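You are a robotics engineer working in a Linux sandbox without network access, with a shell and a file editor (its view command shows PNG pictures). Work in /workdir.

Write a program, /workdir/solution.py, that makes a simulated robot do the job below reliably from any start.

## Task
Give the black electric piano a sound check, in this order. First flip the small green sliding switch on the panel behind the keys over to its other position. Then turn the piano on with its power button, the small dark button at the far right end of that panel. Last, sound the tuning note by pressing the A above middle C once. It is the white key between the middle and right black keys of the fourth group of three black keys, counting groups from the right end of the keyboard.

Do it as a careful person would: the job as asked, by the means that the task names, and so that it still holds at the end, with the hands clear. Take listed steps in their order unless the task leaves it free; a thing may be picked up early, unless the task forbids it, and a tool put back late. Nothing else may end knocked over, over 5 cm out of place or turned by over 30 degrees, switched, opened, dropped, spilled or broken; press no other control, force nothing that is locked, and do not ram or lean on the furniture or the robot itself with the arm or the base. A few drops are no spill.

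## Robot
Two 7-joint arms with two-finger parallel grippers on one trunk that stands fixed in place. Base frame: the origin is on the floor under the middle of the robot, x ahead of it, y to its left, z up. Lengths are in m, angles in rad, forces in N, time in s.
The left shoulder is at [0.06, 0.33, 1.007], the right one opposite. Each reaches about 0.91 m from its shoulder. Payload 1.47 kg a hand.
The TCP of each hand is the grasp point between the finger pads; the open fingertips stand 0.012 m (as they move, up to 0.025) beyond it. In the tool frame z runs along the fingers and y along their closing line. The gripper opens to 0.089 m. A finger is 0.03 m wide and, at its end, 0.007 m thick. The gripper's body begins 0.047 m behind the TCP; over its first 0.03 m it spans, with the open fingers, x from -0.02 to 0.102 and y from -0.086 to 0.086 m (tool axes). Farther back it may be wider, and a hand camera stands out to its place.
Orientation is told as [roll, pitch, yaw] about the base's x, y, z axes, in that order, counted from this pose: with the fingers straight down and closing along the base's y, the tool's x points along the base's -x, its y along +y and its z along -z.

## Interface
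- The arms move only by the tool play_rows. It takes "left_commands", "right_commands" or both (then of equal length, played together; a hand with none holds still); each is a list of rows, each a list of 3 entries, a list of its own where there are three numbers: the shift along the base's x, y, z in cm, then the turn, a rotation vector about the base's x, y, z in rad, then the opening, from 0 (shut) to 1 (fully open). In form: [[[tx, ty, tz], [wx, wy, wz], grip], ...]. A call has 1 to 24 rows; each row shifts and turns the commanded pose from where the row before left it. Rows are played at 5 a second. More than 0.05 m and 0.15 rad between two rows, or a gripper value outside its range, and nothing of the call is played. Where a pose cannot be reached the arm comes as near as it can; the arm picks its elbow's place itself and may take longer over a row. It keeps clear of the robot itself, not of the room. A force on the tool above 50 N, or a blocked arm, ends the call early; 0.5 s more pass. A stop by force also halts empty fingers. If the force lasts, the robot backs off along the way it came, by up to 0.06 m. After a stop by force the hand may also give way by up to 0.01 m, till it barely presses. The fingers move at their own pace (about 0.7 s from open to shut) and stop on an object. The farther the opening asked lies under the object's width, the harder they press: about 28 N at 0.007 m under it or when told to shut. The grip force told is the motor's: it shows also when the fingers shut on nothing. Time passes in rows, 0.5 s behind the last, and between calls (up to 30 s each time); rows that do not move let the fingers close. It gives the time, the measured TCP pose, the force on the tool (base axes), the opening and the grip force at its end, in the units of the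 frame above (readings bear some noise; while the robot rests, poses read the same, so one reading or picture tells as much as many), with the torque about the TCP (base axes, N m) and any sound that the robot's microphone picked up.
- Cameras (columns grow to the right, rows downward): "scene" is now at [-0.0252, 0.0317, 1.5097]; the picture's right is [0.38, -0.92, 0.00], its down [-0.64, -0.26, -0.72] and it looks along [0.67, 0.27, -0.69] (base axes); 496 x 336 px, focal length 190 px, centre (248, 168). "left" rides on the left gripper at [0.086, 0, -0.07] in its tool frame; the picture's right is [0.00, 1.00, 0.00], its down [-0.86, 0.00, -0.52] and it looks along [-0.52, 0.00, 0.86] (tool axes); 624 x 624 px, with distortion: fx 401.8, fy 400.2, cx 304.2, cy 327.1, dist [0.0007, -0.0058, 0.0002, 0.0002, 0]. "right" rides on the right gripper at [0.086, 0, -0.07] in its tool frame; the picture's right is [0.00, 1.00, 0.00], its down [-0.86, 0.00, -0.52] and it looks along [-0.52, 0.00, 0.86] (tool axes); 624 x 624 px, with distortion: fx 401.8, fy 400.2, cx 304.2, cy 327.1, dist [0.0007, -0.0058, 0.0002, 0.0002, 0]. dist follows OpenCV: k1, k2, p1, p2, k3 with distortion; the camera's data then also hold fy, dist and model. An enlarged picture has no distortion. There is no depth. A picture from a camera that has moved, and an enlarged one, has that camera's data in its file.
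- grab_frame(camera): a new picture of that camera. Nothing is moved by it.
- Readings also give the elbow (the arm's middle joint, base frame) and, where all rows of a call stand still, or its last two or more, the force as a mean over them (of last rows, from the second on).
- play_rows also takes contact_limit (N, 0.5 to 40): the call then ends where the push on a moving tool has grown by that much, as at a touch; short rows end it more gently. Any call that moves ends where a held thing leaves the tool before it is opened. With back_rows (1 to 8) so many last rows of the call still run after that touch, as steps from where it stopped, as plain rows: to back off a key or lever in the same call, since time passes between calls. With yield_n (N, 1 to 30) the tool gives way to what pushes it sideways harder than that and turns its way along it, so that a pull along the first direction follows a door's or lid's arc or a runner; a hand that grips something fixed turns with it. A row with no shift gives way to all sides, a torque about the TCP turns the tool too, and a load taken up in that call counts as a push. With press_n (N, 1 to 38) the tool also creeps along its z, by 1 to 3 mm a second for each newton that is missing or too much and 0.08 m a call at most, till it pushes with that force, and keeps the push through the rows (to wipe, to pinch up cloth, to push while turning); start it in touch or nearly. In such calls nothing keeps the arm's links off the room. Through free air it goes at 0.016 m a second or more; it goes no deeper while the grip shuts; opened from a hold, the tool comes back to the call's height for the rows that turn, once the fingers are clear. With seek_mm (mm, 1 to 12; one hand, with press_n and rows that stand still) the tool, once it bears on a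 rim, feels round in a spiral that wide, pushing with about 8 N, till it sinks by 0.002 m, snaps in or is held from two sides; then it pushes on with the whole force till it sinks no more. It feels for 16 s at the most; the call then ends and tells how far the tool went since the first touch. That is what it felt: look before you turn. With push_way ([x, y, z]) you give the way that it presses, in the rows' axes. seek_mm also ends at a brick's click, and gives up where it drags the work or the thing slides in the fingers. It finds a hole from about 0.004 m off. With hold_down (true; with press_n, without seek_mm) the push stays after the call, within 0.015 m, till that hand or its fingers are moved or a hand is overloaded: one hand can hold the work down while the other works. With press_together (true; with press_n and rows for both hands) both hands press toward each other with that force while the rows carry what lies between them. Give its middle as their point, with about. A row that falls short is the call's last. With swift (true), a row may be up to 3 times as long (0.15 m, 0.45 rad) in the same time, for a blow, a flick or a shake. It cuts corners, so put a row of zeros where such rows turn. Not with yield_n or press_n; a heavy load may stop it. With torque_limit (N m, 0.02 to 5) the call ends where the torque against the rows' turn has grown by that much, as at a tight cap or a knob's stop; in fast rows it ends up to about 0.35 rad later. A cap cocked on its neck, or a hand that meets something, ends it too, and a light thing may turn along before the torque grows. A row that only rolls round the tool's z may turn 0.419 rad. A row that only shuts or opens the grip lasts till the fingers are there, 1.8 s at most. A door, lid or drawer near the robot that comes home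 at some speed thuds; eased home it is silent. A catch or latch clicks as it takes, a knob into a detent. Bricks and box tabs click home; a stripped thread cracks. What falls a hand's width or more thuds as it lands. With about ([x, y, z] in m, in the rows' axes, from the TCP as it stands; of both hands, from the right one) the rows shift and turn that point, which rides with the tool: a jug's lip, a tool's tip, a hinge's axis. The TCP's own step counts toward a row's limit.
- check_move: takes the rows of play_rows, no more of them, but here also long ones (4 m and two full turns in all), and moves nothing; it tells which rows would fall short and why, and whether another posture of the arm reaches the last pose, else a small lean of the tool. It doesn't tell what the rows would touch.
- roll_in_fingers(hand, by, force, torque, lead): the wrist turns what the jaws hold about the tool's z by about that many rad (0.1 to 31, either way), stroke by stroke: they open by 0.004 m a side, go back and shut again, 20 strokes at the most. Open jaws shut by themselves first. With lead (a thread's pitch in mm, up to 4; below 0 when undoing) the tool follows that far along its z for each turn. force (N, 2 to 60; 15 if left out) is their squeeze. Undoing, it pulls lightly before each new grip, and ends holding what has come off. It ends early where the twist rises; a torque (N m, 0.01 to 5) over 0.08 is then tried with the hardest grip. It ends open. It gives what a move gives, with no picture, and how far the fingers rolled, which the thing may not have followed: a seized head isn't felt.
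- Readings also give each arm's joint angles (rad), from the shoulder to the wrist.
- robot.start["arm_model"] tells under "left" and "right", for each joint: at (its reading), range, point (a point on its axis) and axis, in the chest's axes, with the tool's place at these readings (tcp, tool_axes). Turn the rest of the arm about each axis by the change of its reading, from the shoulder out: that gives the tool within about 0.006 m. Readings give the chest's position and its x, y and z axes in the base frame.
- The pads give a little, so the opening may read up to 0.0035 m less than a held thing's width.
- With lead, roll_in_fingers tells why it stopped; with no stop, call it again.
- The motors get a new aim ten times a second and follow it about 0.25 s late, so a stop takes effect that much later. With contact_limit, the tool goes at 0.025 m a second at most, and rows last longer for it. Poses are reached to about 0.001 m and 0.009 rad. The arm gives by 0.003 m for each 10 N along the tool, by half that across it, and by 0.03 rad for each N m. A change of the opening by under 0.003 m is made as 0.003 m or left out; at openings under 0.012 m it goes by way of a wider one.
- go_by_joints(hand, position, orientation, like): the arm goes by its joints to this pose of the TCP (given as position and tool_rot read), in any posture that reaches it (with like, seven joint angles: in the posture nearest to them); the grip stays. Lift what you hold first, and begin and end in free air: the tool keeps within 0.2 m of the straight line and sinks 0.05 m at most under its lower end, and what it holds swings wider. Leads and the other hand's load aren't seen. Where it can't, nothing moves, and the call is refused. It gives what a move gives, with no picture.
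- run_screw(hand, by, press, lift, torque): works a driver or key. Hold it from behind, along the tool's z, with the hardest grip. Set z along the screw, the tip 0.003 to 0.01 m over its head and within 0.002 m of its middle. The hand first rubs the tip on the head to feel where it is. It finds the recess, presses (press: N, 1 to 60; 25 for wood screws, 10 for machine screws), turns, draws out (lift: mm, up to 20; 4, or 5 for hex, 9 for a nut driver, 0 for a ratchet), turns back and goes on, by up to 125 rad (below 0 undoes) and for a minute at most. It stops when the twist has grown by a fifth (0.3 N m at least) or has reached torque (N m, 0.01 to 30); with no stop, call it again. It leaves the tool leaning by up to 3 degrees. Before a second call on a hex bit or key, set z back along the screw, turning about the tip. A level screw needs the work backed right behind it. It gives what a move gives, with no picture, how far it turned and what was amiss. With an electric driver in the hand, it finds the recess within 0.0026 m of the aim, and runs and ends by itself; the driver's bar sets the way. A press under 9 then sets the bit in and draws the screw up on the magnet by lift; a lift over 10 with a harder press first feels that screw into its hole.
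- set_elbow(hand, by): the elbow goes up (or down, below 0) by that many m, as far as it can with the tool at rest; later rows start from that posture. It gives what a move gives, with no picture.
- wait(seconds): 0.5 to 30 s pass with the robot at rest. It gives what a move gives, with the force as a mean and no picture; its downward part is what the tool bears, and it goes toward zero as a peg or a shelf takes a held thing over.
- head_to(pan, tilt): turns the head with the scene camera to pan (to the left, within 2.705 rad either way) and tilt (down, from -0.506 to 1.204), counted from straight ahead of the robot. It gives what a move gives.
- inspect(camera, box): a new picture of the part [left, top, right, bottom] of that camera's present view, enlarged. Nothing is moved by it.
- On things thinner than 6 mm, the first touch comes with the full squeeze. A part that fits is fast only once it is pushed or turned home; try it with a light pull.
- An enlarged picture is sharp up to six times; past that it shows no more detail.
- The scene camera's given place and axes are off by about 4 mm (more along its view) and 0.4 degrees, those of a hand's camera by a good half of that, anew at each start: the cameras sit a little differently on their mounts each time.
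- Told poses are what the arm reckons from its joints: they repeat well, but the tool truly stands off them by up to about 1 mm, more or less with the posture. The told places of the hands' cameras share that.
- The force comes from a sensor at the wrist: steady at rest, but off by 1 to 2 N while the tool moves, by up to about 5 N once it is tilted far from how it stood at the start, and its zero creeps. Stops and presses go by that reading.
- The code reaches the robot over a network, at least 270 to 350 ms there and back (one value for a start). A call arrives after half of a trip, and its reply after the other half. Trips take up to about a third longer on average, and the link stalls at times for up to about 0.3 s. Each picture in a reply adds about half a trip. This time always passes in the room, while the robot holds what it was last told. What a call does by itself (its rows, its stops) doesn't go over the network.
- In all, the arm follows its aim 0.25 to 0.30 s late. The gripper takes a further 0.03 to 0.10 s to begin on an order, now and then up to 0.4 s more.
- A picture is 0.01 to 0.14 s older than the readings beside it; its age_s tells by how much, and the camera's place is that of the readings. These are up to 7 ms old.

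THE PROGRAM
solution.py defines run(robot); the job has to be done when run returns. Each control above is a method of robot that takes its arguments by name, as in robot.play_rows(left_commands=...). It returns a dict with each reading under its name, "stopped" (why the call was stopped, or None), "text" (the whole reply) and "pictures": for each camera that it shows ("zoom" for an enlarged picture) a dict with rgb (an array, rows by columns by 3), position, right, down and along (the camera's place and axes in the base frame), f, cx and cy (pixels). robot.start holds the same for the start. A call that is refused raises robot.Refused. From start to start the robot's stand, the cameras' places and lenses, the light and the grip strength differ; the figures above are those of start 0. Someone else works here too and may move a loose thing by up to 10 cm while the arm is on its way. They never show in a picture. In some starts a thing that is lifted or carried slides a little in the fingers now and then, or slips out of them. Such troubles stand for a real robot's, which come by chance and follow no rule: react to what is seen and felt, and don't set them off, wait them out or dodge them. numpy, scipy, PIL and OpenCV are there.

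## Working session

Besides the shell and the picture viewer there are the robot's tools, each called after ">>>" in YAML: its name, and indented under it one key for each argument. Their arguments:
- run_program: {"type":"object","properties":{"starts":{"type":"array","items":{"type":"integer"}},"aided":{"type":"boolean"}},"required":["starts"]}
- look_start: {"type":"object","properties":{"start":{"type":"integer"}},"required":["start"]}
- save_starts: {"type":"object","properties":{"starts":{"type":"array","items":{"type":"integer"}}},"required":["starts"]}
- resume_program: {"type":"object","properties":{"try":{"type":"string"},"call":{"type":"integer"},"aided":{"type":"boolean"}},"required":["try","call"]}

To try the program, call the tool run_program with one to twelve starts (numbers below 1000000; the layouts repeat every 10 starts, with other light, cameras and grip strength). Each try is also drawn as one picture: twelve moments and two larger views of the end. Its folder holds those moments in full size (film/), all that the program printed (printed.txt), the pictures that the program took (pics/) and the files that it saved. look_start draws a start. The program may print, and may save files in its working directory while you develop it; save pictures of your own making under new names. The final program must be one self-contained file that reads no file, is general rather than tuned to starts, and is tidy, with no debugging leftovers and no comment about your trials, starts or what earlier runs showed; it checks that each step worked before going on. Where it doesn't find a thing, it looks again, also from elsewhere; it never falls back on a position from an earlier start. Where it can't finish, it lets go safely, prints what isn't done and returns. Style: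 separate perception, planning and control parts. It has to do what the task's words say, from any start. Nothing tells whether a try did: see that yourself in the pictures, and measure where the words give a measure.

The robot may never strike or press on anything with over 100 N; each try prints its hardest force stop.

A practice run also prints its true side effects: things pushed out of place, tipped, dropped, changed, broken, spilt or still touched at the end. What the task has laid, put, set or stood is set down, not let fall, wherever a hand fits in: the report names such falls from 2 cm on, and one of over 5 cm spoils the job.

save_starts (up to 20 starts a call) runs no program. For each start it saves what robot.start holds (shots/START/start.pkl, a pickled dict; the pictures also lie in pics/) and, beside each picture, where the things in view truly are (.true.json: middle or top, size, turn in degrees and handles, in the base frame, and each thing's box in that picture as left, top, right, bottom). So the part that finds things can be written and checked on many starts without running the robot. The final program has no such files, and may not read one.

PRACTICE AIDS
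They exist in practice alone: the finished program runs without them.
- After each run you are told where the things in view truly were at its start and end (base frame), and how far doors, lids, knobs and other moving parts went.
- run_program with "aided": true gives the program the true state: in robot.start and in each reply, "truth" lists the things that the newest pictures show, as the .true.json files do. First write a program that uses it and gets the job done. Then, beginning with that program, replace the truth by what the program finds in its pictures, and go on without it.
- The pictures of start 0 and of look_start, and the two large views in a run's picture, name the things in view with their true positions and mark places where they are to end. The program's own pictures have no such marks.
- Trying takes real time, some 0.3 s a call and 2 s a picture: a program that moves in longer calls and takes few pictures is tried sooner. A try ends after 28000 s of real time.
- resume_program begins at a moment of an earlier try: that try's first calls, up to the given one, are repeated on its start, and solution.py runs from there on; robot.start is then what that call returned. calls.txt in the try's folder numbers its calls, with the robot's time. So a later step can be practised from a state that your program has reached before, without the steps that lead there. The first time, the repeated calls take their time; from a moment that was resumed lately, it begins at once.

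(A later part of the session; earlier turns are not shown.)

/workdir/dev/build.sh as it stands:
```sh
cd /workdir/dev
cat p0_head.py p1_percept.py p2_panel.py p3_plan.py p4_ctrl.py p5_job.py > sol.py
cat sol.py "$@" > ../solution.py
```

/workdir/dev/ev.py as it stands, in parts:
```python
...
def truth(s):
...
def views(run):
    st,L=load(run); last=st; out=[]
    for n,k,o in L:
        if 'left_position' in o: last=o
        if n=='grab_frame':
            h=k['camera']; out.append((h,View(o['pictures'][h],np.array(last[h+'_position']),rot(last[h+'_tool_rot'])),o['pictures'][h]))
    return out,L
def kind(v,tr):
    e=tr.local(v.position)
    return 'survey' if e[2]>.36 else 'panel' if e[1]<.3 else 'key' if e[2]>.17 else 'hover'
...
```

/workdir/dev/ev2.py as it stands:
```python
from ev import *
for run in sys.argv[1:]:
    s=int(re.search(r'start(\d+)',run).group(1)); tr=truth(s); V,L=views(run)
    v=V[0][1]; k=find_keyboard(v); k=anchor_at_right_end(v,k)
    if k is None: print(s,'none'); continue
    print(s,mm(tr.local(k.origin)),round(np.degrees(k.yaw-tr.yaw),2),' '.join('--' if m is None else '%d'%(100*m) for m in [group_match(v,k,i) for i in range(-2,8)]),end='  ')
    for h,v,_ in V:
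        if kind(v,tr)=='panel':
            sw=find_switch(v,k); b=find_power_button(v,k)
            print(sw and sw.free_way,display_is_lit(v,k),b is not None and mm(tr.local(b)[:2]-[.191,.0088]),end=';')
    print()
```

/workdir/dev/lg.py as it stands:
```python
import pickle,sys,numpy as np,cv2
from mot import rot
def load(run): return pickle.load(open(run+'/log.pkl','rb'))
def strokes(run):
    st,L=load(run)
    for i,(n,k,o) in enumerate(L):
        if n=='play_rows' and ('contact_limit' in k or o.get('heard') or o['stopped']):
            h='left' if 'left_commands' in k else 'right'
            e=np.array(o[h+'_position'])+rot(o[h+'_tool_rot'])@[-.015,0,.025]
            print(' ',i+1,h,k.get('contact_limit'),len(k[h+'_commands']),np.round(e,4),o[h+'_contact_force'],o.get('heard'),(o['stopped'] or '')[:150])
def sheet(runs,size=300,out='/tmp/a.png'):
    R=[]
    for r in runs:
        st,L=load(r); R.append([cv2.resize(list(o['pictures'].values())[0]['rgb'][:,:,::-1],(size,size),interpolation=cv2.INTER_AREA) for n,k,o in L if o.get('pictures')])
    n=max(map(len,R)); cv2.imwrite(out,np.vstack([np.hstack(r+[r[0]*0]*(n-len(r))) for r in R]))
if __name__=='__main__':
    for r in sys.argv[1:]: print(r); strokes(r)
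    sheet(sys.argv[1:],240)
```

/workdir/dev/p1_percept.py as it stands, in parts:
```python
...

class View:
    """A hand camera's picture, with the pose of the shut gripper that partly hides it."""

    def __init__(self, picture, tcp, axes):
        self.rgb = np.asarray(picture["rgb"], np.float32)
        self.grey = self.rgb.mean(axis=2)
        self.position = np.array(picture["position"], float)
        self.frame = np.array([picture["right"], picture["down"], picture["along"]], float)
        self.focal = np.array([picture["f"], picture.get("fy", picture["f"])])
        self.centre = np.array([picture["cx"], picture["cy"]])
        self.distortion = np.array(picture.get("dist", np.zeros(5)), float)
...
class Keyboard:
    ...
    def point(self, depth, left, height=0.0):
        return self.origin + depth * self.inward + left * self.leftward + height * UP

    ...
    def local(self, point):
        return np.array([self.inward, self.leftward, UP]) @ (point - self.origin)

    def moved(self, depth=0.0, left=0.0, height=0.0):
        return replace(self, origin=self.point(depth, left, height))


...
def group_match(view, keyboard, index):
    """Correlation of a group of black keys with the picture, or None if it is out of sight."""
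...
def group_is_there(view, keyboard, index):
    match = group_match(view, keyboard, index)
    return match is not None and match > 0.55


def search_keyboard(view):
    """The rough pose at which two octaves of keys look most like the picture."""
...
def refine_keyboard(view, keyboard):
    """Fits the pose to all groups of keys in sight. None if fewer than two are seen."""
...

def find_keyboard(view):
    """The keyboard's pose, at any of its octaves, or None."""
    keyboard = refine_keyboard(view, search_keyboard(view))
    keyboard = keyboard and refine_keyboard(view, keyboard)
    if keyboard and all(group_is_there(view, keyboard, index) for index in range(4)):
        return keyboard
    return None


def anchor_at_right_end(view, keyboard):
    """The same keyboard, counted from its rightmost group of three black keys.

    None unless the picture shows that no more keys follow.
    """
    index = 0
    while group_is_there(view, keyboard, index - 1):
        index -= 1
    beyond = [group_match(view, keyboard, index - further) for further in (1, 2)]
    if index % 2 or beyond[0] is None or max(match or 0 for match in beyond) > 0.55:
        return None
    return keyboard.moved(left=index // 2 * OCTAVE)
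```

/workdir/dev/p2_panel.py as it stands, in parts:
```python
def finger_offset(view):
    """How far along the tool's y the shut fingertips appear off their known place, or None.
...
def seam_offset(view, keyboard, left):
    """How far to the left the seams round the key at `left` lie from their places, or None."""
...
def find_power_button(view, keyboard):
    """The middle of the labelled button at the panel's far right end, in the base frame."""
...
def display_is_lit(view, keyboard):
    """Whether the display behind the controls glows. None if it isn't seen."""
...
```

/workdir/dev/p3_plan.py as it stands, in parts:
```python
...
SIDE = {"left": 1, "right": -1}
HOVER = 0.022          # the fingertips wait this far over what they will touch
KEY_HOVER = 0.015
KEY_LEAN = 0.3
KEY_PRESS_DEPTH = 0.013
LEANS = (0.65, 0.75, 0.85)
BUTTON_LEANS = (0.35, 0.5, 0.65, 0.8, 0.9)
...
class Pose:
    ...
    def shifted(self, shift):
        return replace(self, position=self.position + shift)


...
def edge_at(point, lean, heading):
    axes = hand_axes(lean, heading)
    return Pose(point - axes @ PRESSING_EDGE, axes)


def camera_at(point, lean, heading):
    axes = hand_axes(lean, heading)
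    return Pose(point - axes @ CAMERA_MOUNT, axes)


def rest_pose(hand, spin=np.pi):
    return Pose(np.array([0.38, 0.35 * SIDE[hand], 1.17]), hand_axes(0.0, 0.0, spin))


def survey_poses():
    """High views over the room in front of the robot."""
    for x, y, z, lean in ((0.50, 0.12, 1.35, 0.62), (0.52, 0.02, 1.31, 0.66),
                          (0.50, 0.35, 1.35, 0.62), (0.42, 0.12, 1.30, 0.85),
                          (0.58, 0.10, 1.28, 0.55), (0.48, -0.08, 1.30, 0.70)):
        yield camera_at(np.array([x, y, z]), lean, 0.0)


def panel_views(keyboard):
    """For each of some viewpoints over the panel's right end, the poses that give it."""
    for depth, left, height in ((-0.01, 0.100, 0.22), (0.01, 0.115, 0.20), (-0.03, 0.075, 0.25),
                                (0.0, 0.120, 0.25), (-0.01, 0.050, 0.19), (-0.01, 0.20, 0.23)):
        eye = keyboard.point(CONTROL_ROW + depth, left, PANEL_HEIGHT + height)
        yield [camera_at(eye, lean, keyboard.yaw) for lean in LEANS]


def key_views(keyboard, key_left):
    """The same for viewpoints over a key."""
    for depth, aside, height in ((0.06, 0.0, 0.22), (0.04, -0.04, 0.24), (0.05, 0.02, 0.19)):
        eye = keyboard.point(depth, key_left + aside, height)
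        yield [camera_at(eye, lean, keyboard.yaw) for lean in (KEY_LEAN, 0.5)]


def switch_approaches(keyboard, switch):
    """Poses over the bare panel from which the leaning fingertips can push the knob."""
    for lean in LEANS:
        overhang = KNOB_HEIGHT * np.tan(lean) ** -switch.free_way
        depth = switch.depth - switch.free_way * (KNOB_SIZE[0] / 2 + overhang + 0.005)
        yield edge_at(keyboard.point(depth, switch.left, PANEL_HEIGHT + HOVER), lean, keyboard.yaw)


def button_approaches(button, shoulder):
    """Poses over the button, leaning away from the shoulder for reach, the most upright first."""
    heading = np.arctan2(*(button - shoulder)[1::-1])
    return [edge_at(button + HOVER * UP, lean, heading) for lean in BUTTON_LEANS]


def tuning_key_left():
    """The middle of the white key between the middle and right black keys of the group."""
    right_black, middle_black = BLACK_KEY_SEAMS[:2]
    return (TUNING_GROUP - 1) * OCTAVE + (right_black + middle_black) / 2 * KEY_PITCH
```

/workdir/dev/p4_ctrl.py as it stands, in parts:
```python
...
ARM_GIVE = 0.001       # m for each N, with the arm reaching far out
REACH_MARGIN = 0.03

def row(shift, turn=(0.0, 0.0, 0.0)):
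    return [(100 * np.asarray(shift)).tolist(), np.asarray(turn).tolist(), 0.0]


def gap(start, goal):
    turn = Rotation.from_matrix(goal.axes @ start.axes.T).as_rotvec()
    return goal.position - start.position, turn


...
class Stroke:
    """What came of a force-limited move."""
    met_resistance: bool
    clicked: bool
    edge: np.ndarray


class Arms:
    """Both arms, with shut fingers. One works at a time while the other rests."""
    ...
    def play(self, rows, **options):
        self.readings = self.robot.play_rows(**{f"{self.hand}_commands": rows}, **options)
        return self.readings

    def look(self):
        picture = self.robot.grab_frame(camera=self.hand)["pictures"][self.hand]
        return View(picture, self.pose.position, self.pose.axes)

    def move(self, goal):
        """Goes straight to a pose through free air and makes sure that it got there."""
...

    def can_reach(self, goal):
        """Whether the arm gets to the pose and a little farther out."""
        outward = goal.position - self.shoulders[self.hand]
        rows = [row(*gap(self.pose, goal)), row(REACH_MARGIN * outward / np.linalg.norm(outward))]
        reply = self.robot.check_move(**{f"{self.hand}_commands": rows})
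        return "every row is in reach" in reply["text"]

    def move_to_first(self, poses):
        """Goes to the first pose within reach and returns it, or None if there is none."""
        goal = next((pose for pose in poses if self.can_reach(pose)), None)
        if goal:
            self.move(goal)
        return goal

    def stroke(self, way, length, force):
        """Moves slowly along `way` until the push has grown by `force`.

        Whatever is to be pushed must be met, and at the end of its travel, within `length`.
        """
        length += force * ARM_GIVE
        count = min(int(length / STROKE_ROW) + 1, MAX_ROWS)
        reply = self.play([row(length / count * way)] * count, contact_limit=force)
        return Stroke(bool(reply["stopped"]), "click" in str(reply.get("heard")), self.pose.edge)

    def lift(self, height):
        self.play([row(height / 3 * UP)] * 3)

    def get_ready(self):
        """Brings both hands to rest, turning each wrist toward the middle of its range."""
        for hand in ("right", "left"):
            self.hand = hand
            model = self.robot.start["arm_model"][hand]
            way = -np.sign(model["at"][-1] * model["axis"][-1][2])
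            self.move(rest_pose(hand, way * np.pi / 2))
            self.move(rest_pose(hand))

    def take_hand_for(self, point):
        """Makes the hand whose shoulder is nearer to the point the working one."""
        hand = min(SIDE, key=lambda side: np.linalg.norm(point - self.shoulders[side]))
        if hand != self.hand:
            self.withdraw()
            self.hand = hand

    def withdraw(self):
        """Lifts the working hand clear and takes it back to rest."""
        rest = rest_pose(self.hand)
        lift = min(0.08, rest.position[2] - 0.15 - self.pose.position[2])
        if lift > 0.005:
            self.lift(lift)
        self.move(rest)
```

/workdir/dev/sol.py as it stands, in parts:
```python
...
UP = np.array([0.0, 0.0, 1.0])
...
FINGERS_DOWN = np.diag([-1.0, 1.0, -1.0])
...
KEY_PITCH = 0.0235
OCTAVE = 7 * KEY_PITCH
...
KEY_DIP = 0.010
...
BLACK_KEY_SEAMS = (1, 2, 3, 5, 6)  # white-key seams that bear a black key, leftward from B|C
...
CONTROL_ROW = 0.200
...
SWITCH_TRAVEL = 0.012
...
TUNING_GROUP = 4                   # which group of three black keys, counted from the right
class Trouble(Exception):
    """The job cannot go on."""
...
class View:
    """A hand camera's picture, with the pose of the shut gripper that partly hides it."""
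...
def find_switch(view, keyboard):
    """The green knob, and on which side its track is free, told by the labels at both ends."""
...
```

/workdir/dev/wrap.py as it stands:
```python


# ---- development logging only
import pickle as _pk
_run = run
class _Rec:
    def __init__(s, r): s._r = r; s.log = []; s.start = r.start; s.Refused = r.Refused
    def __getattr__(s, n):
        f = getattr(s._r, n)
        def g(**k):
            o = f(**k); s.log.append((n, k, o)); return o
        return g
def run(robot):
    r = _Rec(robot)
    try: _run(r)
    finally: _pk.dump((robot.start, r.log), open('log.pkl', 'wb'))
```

View /tmp/a.png

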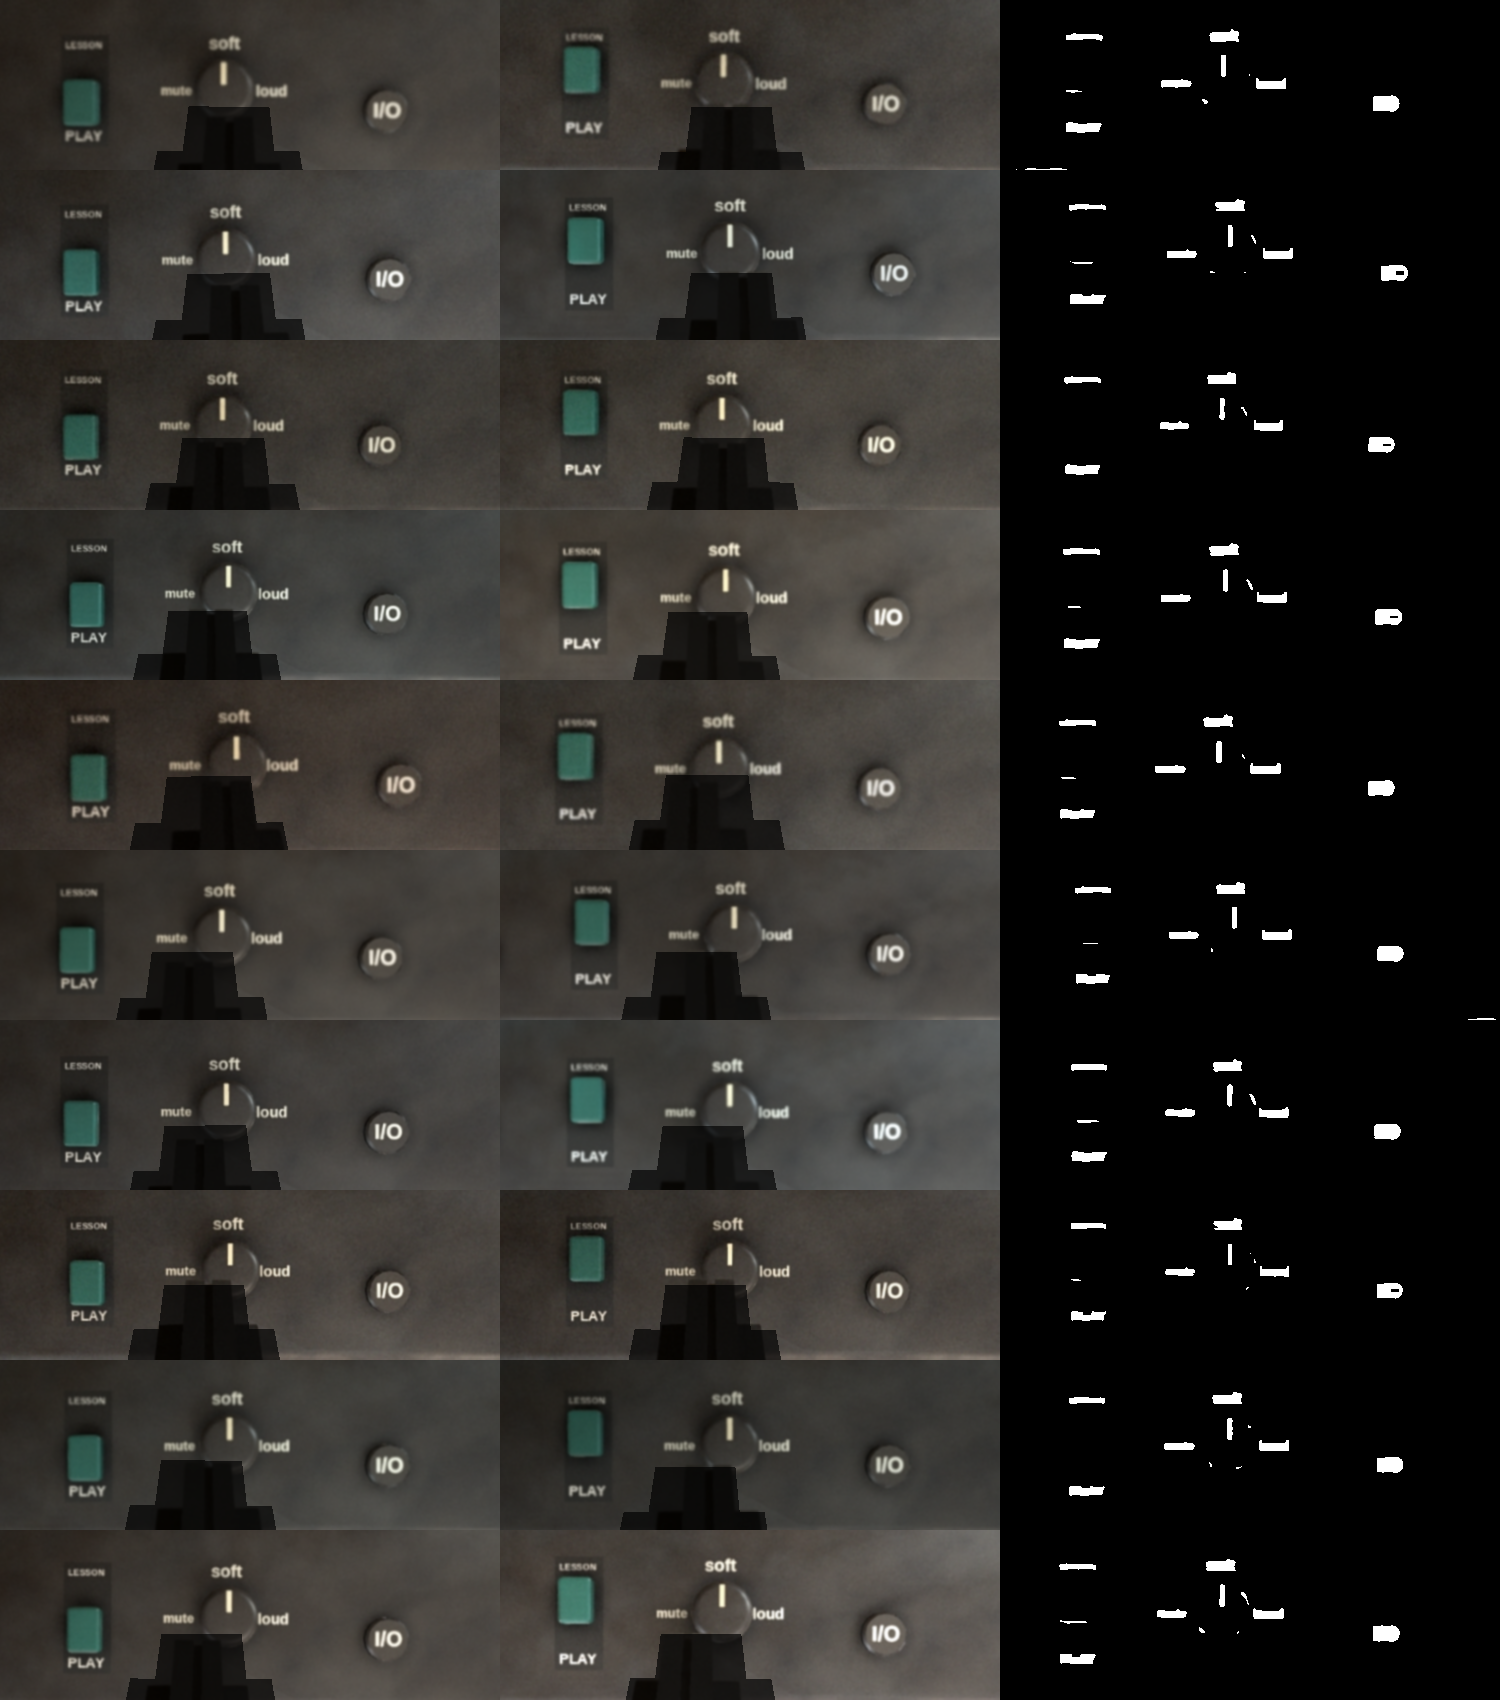

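```bash
cd /workdir/dev; python - <<'E'
def sub(f,a,b):
    s=open(f).read(); assert s.count(a)==1,(f,a,s.count(a)); open(f,'w').write(s.replace(a,b))
def between(f,a,b,new):
    s=open(f).read(); i=s.index(a); j=s.index(b,i) if b else len(s); open(f,'w').write(s[:i]+new+s[j:])
between('p1_percept.py','def anchor_at_right_end',None,'''def anchor_at_right_end(view, keyboard):
    """The same keyboard, counted from its rightmost group of three black keys.

    None unless the picture shows that no more groups follow.
    """
    while True:
        pair, three = group_match(view, keyboard, -1), group_match(view, keyboard, -2)
        if pair is None or three is None:
            return None
        if (pair + three) / 2 < GOOD_MATCH and three < GOOD_MATCH:
            return keyboard
        keyboard = keyboard.moved(left=-OCTAVE)


''')
sub('p1_percept.py',"return match is not None and match > 0.55","return match is not None and match > GOOD_MATCH")
sub('p1_percept.py',"-\n\nclass View:","-\n\nGOOD_MATCH = 0.58      # correlation from which a group of black keys counts as seen\n\n\nclass View:")
sub('p3_plan.py',"KEY_PRESS_DEPTH = 0.013","KEY_PRESS_DEPTH = 0.011")
sub('p3_plan.py',"KEY_LEAN = 0.3\n","KEY_LEANS = (0.3, 0.5)\n")
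sub('p3_plan.py',"for lean in (KEY_LEAN, 0.5)]","for lean in KEY_LEANS]")
between('p3_plan.py','def button_approaches',None,'''def button_approaches(button, shoulder):
    """Poses over the button, leaning away from the shoulder for reach, the most upright first.

    The edge comes down a little short of the middle, so the sloping tips cover the rest.
    """
    away = (button - shoulder) * [1, 1, 0]
    spot = button + HOVER * UP - 0.002 * away / np.linalg.norm(away)
    return [edge_at(spot, lean, np.arctan2(away[1], away[0])) for lean in BUTTON_LEANS]


def key_approaches(keyboard, key_left):
    """Poses over the broad front of a white key, clear of the black keys."""
    spot = keyboard.point(KEY_PRESS_DEPTH, key_left, KEY_HOVER)
    return [edge_at(spot, lean, keyboard.yaw) for lean in KEY_LEANS]


def tuning_key():
    """The index of the tuning note's group of black keys, and how far left the key's middle is.

    The key lies between the group's middle and right black keys.
    """
    octave = TUNING_GROUP - 1
    right_black, middle_black = BLACK_KEY_SEAMS[:2]
    return 2 * octave, octave * OCTAVE + (right_black + middle_black) / 2 * KEY_PITCH


''')
between('p3_plan.py','def survey_poses','def panel_views','''def survey_poses():
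    """High views for the left hand over the room in front of the robot."""
    return [camera_at(np.array([x, y, z]), lean, 0.0)
            for x, y, z, lean in ((0.50, 0.10, 1.35, 0.62), (0.52, 0.00, 1.31, 0.66),
                                  (0.50, 0.30, 1.35, 0.62), (0.44, 0.10, 1.30, 0.85),
                                  (0.58, 0.08, 1.28, 0.55), (0.48, -0.08, 1.30, 0.70))]


''')
between('p4_ctrl.py','    def can_reach','    def move_to_first','''    def can_follow(self, path):
        rows = [row(*gap(start, goal)) for start, goal in zip([self.pose] + path, path)]
        reply = self.robot.check_move(**{f"{self.hand}_commands": rows})
        return "every row is in reach" in reply["text"]

    def can_reach(self, goal):
        """Whether the arm gets to the pose and a little farther out."""
        outward = goal.position - self.shoulders[self.hand]
        beyond = goal.shifted(REACH_MARGIN * outward / np.linalg.norm(outward))
        return self.can_follow([goal, beyond])

''')
between('p4_ctrl.py','    def get_ready',None,'''    def get_ready(self):
        """Brings both hands to rest, turning each wrist toward the middle of its range."""
        for hand in ("right", "left"):
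            self.hand = hand
            model = self.robot.start["arm_model"][hand]
            way = -np.sign(model["at"][-1] * model["axis"][-1][2])
            halfway, rest = rest_pose(hand, way * np.pi / 2), rest_pose(hand)
            if self.can_follow([halfway, rest]):
                self.move(halfway)
            else:
                turn = Rotation.from_matrix(rest.axes @ FINGERS_DOWN).as_euler("xyz")
                self.readings = self.robot.go_by_joints(
                    hand=hand, position=rest.position.tolist(), orientation=turn.tolist())
            self.move(rest)

    def nearest_hand(self, point):
        return min(SIDE, key=lambda hand: np.linalg.norm(point - self.shoulders[hand]))

    def use(self, hand):
        """Makes this the working hand, after taking the other one back."""
        if hand != self.hand:
            self.withdraw()
            self.hand = hand

    def withdraw(self):
        """Lifts the working hand clear and takes it back to rest."""
        rest = rest_pose(self.hand)
        height = min(0.08, rest.position[2] - 0.15 - self.pose.position[2])
        if height > 0.005:
            self.lift(height)
        self.move(rest)


''')
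sub('p4_ctrl.py','''        """Goes to the first pose within reach and returns it, or None if there is none."""
        goal = next((pose for pose in poses if self.can_reach(pose)), None)
        if goal:
            self.move(goal)
        return goal
''','''        """Goes to the first of the poses that is within reach. False if there is none."""
        for pose in poses:
            if self.can_reach(pose):
                self.move(pose)
                return True
        return False
''')
sub('p4_ctrl.py','REACH_MARGIN = 0.03','REACH_MARGIN = 0.025')
sub('p1_percept.py','def find_keyboard(view):','''def fit_keyboard(view, guess, groups):
    """The pose fitted from a guess, or None unless these groups of keys then match."""
    keyboard = refine_keyboard(view, guess)
    keyboard = keyboard and refine_keyboard(view, keyboard)
    if keyboard and all(group_is_there(view, keyboard, index) for index in groups):
        return keyboard
    return None


def find_keyboard(view):''')
between('p1_percept.py','def find_keyboard(view):','def anchor_at','')
open('p1_percept.py','a').write('''def find_keyboard(view):
    """The keyboard's frame at its rightmost group of three black keys, or None."""
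    keyboard = fit_keyboard(view, search_keyboard(view), range(4))
    return keyboard and anchor_at_right_end(view, keyboard)


''')
open('p2_panel.py','a').write('''def find_power_state(view, keyboard):
    """Whether the display is lit, and where the power button is. None if a need isn't seen."""
    lit, button = display_is_lit(view, keyboard), find_power_button(view, keyboard)
    return None if lit is None or (button is None and not lit) else (lit, button)


''')
sub('p2_panel.py',"Whether the display is lit, and where the power button is. None if a need isn't seen.","Whether the display is lit and where the power button is, or None if it can't be told.")
E
cat > p5_job.py <<'E'
# ------------------------------------------------------------------------------------------
# The job
# ------------------------------------------------------------------------------------------

TOUCH_FORCE = 4.0
PUSH_FORCES = (10.0, 20.0, 35.0)   # the gentlest first
KEY_FORCES = (8.0, 16.0)


class SoundCheck:
    def __init__(self, arms):
        self.arms = arms
        self.keyboard = None
        self.survey_poses = survey_poses()

    def survey(self):
        """Finds the keyboard from high up, each time from a viewpoint not used before."""
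        self.arms.use("left")
        self.arms.withdraw()
        while self.survey_poses:
            if self.arms.move_to_first([self.survey_poses.pop(0)]):
                self.keyboard = find_keyboard(self.arms.look())
                if self.keyboard:
                    return
        raise Trouble("the keyboard's right end was not found")

    def look_for(self, what, near, viewpoints, find):
        """Looks from one viewpoint after another with the hand that suits the spot `near`.

        If none of them shows the thing, the keyboard is found anew and they are tried again.
        """
        for survey_anew in (self.keyboard is None, True):
            if survey_anew:
                self.survey()
            self.arms.use(self.arms.nearest_hand(self.keyboard.point(*near)))
            for poses in viewpoints(self.keyboard):
                if self.arms.move_to_first(poses):
                    found = find(self.arms.look(), self.keyboard)
                    if found is not None:
                        return found
        raise Trouble(f"{what} was not found")

    def approach(self, what, poses):
        if not self.arms.move_to_first(poses):
            raise Trouble(f"{what} is out of reach")

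    def look_at_switch(self):
        return self.look_for("the green switch", (CONTROL_ROW, OCTAVE), panel_views, find_switch)

    def push_knob(self, switch, force):
        """Feels for the panel beside the knob, then pushes the knob just clear of the panel."""
        arms, way = self.arms, switch.free_way * self.keyboard.inward
        self.approach("the switch", switch_approaches(self.keyboard, switch))
        if arms.stroke(-UP, HOVER + 0.015, TOUCH_FORCE).met_resistance:
            arms.play([row(0.0015 * UP)])
            arms.stroke(way, SWITCH_TRAVEL + 0.014, force)
        arms.play([row(-0.004 * way), row(0.015 * UP), row(0.015 * UP)])

    def flip_switch(self):
        switch = at_first = self.look_at_switch()
        for force in PUSH_FORCES:
            self.push_knob(switch, force)
            switch = self.look_at_switch()
            if switch.free_way != at_first.free_way:
                return
        raise Trouble("the switch does not go over")

    def look_at_power(self):
        return self.look_for("the power button or the display", (CONTROL_ROW, 0.0),
                             panel_views, find_power_state)

    def power_on(self):
        arms = self.arms
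        lit, button = self.look_at_power()
        for force in PUSH_FORCES:
            if lit:
                break
            self.approach("the power button", button_approaches(button, arms.shoulders[arms.hand]))
            arms.stroke(-UP, HOVER + 0.014, force)
            arms.lift(0.05)
            lit, button = self.look_at_power()
        if not lit:
            raise Trouble("the display stays dark")

    def centre_on_key(self, key_left):
        """Steers the hovering fingertips to the key's middle, judging both in one picture."""
        arms, keyboard = self.arms, self.keyboard
        for tolerance in np.linspace(0.0012, 0.003, 6):
            view = arms.look()
            fingers, seams = finger_offset(view), seam_offset(view, keyboard, key_left)
            if fingers is None or seams is None:
                arms.play([row(0.001 * keyboard.inward - 0.001 * UP)])
                continue
            seen_at = keyboard.local(arms.pose.edge + fingers * view.axes[:, 1])[1]
            miss = key_left + seams - seen_at
            if abs(miss) < tolerance:
                return
            arms.play([row(miss * keyboard.leftward)])
        raise Trouble("the fingertips could not be lined up with the key")

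    def press_key(self):
        """Goes on down without lifting until the key has bottomed, so that it sounds only once."""
        for force in KEY_FORCES:
            to_bottom = self.keyboard.local(self.arms.pose.edge)[2] + KEY_DIP
            press = self.arms.stroke(-UP, to_bottom + 0.010, force)
            sunk = -self.keyboard.local(self.arms.pose.edge)[2]
            if press.clicked or (press.met_resistance and sunk > 0.8 * KEY_DIP):
                return
        raise Trouble("the key was neither heard nor felt to go down")

    def sound_tuning_note(self):
        group, key_left = tuning_key()
        self.keyboard = self.look_for(
            "the A key", (0.0, key_left), lambda keyboard: key_views(keyboard, key_left),
            lambda view, keyboard: fit_keyboard(view, keyboard, [group]))
        self.approach("the A key", key_approaches(self.keyboard, key_left))
        self.centre_on_key(key_left)
        self.press_key()


def run(robot):
    arms = Arms(robot)
    check = SoundCheck(arms)
    to_do = {"flip the green switch": check.flip_switch,
             "turn the piano on": check.power_on,
             "sound the A above middle C": check.sound_tuning_note}
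    try:
        arms.get_ready()
        for name, step in list(to_do.items()):
            step()
            del to_do[name]
    except (Trouble, robot.Refused) as trouble:
        print(f"Not done: {', '.join(to_do)} ({trouble}).")
    try:
        arms.withdraw()
    except (Trouble, robot.Refused) as trouble:
        print(f"The {arms.hand} hand is not back at rest ({trouble}).")
    if not to_do:
        print("The sound check is done.")
E
python - <<'E'
def sub(f,a,b):
    s=open(f).read(); assert s.count(a)==1,(f,a,s.count(a)); open(f,'w').write(s.replace(a,b))
sub('p4_ctrl.py',"    clicked: bool\n    edge: np.ndarray\n","    clicked: bool\n")
sub('p4_ctrl.py',', self.pose.edge)\n',')\n')
sub('ev2.py',"k=find_keyboard(v); k=anchor_at_right_end(v,k)","k=find_keyboard(v)")
E
cat > x_probe.py <<'E'

# development experiment: fallbacks, reverse flip, and whether a slow press registers as a note
def run(robot):
    arms=Arms(robot); c=SoundCheck(arms)
    real=arms.can_follow; arms.can_follow=lambda p: False
    arms.get_ready(); arms.can_follow=real
    print('ready',arms.readings['left_joint angles'],arms.readings['right_joint angles'])
    c.flip_switch(); c.power_on()
    global tuning_key
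    A=tuning_key
    tuning_key=lambda:(6,3*OCTAVE+6.5*KEY_PITCH)
    c.sound_tuning_note(); arms.withdraw(); c.survey()
    print('reverse',c.look_at_switch()); c.flip_switch(); print(c.look_at_switch(), c.look_at_power())
    tuning_key=A
    c.sound_tuning_note(); arms.withdraw()
    print(c.look_at_switch()); arms.withdraw()
E
sh build.sh x_probe.py wrap.py; python ev2.py ../runs/007* | cut -c1-70
```

```text
20 [1.8, -4.0, -5.3] -0.24 8 43 83 81 84 89 87 92 91 --  1 False [2.1,
21 [4.3, -4.5, 4.8] 0.25 18 49 82 82 79 88 87 89 91 --  1 False [1.5, 
23 [1.5, 1.8, 0.0] 0.11 0 48 80 85 83 86 86 91 -- --  1 False [0.3, 0.
25 [-0.9, -1.0, 0.6] 0.03 12 48 82 81 81 90 89 92 91 --  1 False [-2.1
26 [4.8, -3.3, -2.8] 0.03 3 42 79 85 85 90 89 92 -- --  1 False [3.5, 
28 [2.1, -1.3, -0.6] 0.04 30 38 78 85 87 90 91 -- -- --  1 False [1.3,
29 [0.1, 0.1, -1.2] -0.24 17 49 81 85 84 87 87 91 91 --  1 False [-0.6
```

>>> run_program:
  starts: [31]
  aided: true

```text
start 31: the program ran to its end; ended at 150 s after 86 calls; force stops 0; side effects: none; picture: runs/008_start31/film.png
truly, at the start (base frame, m): piano mode switch middle [0.792, 0.085, 0.867], slid to 0.0 (shut 0.0, open 0.012); piano power button middle [0.783, -0.065, 0.864], slid to -0.0 (shut 0.0, open 0.002); piano a four key middle [0.67, 0.461, 0.82], turned to -0.0 degrees (shut 0.0, open 2.0); piano a five key middle [0.664, 0.296, 0.82], turned to -0.0 degrees (shut 0.0, open 2.0); piano d six key middle [0.662, 0.226, 0.82], turned to -0.0 degrees (shut 0.0, open 2.0); piano g five key middle [0.665, 0.32, 0.82], turned to -0.0 degrees (shut 0.0, open 2.0); piano b five key middle [0.672, 0.271, 0.82], turned to -0.0 degrees (shut 0.0, open 2.0); piano c six key middle [0.671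, 0.251, 0.82], turned to -0.0 degrees (shut 0.0, open 2.0); piano e six key middle [0.669, 0.2, 0.82], turned to -0.0 degrees (shut 0.0, open 2.0); piano f five key middle [0.674, 0.345, 0.82], turned to -0.0 degrees (shut 0.0, open 2.0); piano f six key middle [0.669, 0.18, 0.82], turned to -0.0 degrees (shut 0.0, open 2.0); piano g six key middle [0.66, 0.155, 0.82], turned to -0.0 degrees (shut 0.0, open 2.0); piano e five key middle [0.675, 0.365, 0.82], turned to -0.0 degrees (shut 0.0, open 2.0); piano d five key middle [0.668, 0.39, 0.82], turned to -0.0 degrees (shut 0.0, open 2.0); piano a six key middle [0.659, 0.132, 0.82], turned to -0.0 degrees (shut 0.0, open 2.0); piano a sharp five key middle [0.704, 0.283, 0.827], turned to -0.0 degrees (shut 0.0, open 2.0)
truly, at the end (base frame, m): piano mode switch middle [0.792, 0.085, 0.867], slid to -0.0 (shut 0.0, open 0.012); piano power button middle [0.783, -0.065, 0.864], slid to -0.0 (shut 0.0, open 0.002); piano a four key middle [0.67, 0.461, 0.82], turned to -0.0 degrees (shut 0.0, open 2.0)
truly, parts that move: piano mode switch slides from 0 (shut) to 12 (open) mm: 0 at the start, 0 to 12 on the way, -0 at the end; piano power button slides from 0 (shut) to 2 (open) mm: -0 at the start, -0 to 0.4 on the way, -0 at the end; piano a four key turns from 0 (shut) to 2 (open) degrees: -0 at the start, -0 to 1.7 on the way, -0 at the end; piano a five key turns from 0 (shut) to 2 (open) degrees: -0 at the start, -0 to -0 on the way, -0 at the end; piano d six key turns from 0 (shut) to 2 (open) degrees: -0 at the start, -0 to -0 on the way, -0 at the end; piano g five key turns from 0 (shut) to 2 (open) degrees: -0 at the start, -0 to -0 on the way, -0 at the end; piano b five key turns from 0 (shut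) to 2 (open) degrees: -0 at the start, -0 to -0 on the way, -0 at the end; piano c six key turns from 0 (shut) to 2 (open) degrees: -0 at the start, -0 to -0 on the way, -0 at the end
ready [-0.948, -0.593, 0.55, 1.88, 0.304, 1.777, -0.415] [0.634, -0.543, -0.447, 1.888, -0.229, 1.745, 0.204]
reverse Switch(depth=np.float64(0.20675000000000002), left=np.float64(0.1585000000000002), free_way=-1)
Switch(depth=np.float64(0.19475), left=np.float64(0.1595000000000002), free_way=1) (True, array([ 0.78043261, -0.06489167,  0.86690007]))
Switch(depth=np.float64(0.18675), left=np.float64(0.1560000000000002), free_way=1)
```

```bash
cd /workdir/dev; R=$(ls -d ../runs/* | tail -1); python ev.py $R; python - $R <<'E'
from ev import *
run=sys.argv[1]; tr=truth(31); V,L=views(run)
ims=[cv2.resize(v.rgb[:,:,::-1].astype(np.uint8),(260,260),interpolation=cv2.INTER_AREA) for h,v,_ in V]
while len(ims)%7: ims.append(ims[0]*0)
cv2.imwrite('/tmp/a.png',np.vstack([np.hstack(ims[i:i+7]) for i in range(0,len(ims),7)]))
E
```

```text
31 sppppkhspppppkhp sw4[-28.3, -1.8, -0.7]  | sw10[-7.0, -0.8, 1.5] click | btnR10[-3.4, -1.6, -1.3] click | key8[2.4, 116.1, -9.0] click | sw4[35.3, -2.4, -0.7]  | sw10[15.5, -0.1, 3.0] click | key8[1.9, -1.5, -9.5] click
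```

View /tmp/a.png

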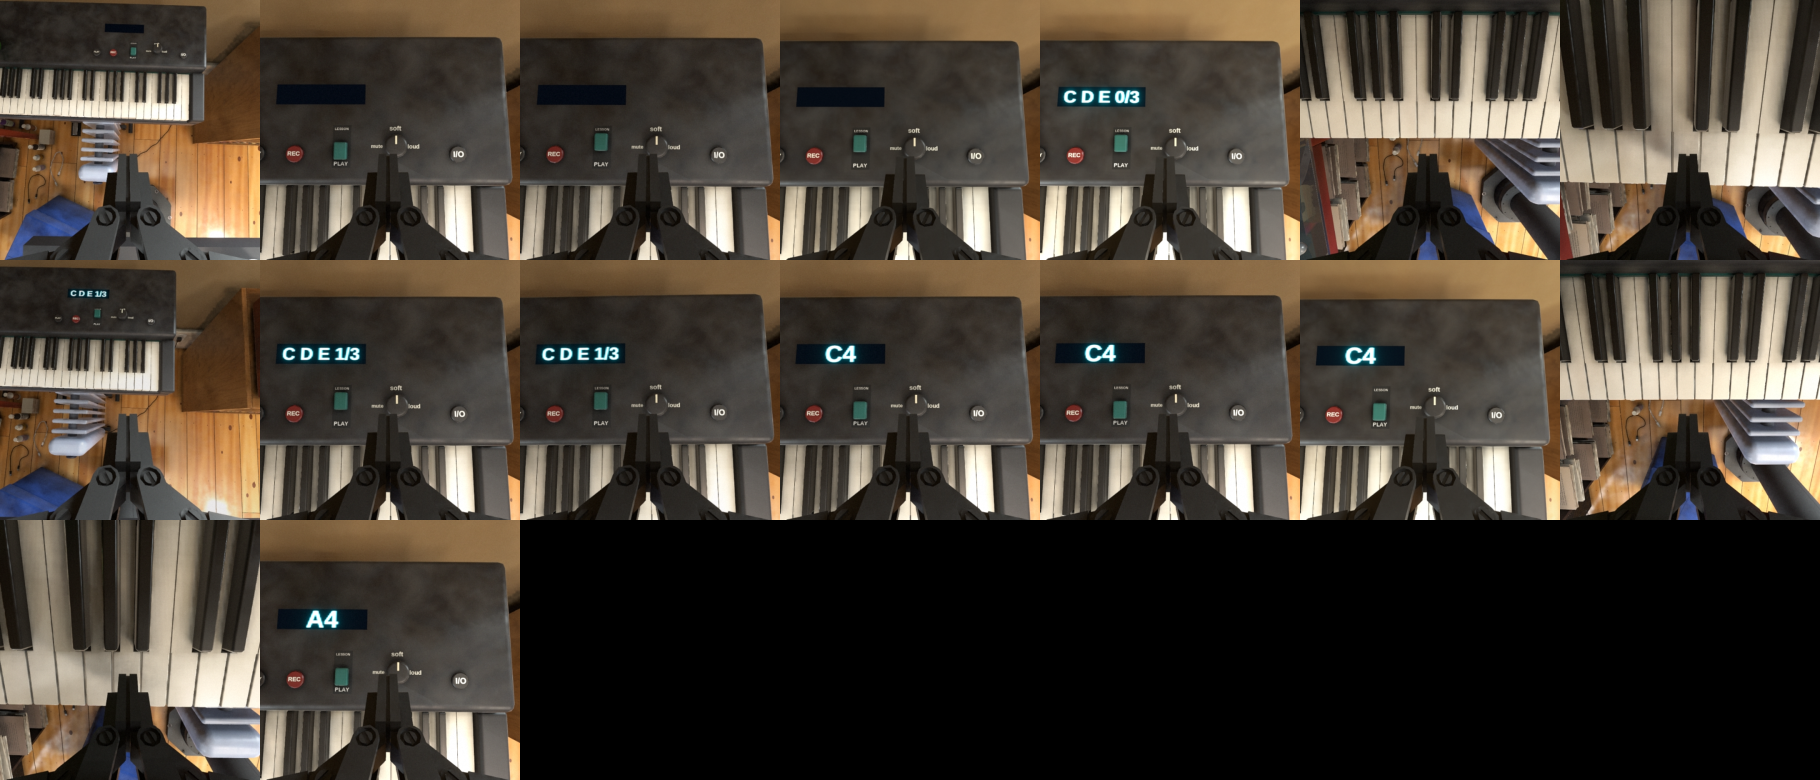

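```bash
cd /workdir/dev; ls ../runs; cat > stress.py <<'E'
from ev import *
import copy, collections
rng=np.random.default_rng(int(sys.argv[1]))
def aug(pic):
    im=pic['rgb'].astype(np.float32)/255
    p=dict(gain=rng.uniform(.5,1.5),cast=rng.uniform(.87,1.13,3),blur=rng.uniform(.01,1.3),noise=rng.uniform(0,6),gamma=rng.uniform(.8,1.25),haze=rng.uniform(0,.12))
    im=cv2.GaussianBlur(im,(0,0),p['blur'])**p['gamma']*p['gain']*p['cast']+p['haze']
    im=im*255+rng.normal(0,p['noise'],im.shape)
    return dict(pic,rgb=im.clip(0,255).astype(np.uint8)),{k:np.round(v,2).tolist() for k,v in p.items()}
C=collections.Counter(); E=collections.defaultdict(list)
for run in sys.argv[2:]:
    s=int(re.search(r'start(\d+)',run).group(1)); tr=truth(s); V,L=views(run); n=0
    for h,v0,pic in V:
        kd=kind(v0,tr); n+=kd=='panel'
        for rep in range(dict(survey=2,panel=4,key=2,hover=6)[kd]):
            q,p=aug(pic); v=View(q,v0.tcp,v0.axes)
            def note(name,res):
                C[name,res]+=1
                if res!='ok': print(s,name,res,p)
            if kd=='survey':
                k=find_keyboard(v)
                if find_keyboard(v0) is None: continue
                note('survey','none' if k is None else 'ok' if np.abs(tr.local(k.origin)).max()<.012 else 'WRONG')
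            elif kd=='panel':
                k=tr.moved(*rng.normal(0,.003,3)); sw=find_switch(v,k); b=find_power_button(v,k); d=display_is_lit(v,k)
                note('switch','none' if sw is None else 'ok' if sw.free_way==(1 if n==1 else -1) else 'WRONG')
                note('button','none' if b is None else 'ok' if np.abs(tr.local(b)[:2]-[.191,.008]).max()<.012 else 'WRONG')
                note('display','none' if d is None else 'ok' if d==(n==4) else 'WRONG')
            elif kd=='key':
                k=fit_keyboard(v,tr.moved(*rng.normal(0,.004,3)),[6]); key=k
                note('key','none' if k is None else 'ok' if np.abs(tr.local(k.point(0,.529))-[0,.529,0]).max()<.009 else 'WRONG')
            else:
                f0,s0=finger_offset(v0),seam_offset(v0,tr,22.5*KEY_PITCH); f,se=finger_offset(v),seam_offset(v,tr,22.5*KEY_PITCH)
                note('finger','none' if f is None else 'ok' if abs(f-f0)<.0007 else 'WRONG')
                note('seam','none' if se is None else 'ok' if abs(se-s0)<.0007 else 'WRONG')
print(sorted(C.items()))
E
python stress.py 0 ../runs/00[67]* | tail -40 | cut -c1-400
```

```text
002_start3
003_start4
004_start3
005_start0
006_start2
006_start4
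006_start7
007_start20
007_start21
007_start23
007_start25
007_start26
007_start28
007_start29
008_start31
2 key none {'gain': 1.03, 'cast': [1.06, 0.99, 1.05], 'blur': 0.22, 'noise': 2.08, 'gamma': 1.18, 'haze': 0.01}
7 key none {'gain': 1.19, 'cast': [0.97, 0.98, 1.06], 'blur': 0.37, 'noise': 1.17, 'gamma': 0.96, 'haze': 0.05}
21 key none {'gain': 1.43, 'cast': [1.08, 0.89, 0.97], 'blur': 0.97, 'noise': 2.9, 'gamma': 0.84, 'haze': 0.01}
28 display none {'gain': 0.59, 'cast': [0.89, 1.13, 0.99], 'blur': 0.77, 'noise': 4.69, 'gamma': 1.06, 'haze': 0.1}
28 key none {'gain': 1.02, 'cast': [1.03, 1.11, 1.0], 'blur': 0.12, 'noise': 5.99, 'gamma': 0.83, 'haze': 0.04}
29 key none {'gain': 0.91, 'cast': [0.99, 0.91, 1.1], 'blur': 0.46, 'noise': 2.54, 'gamma': 0.83, 'haze': 0.1}
[(('button', 'ok'), 160), (('display', 'none'), 1), (('display', 'ok'), 159), (('finger', 'ok'), 102), (('key', 'none'), 5), (('key', 'ok'), 15), (('seam', 'ok'), 102), (('survey', 'ok'), 20), (('switch', 'ok'), 160)]
```

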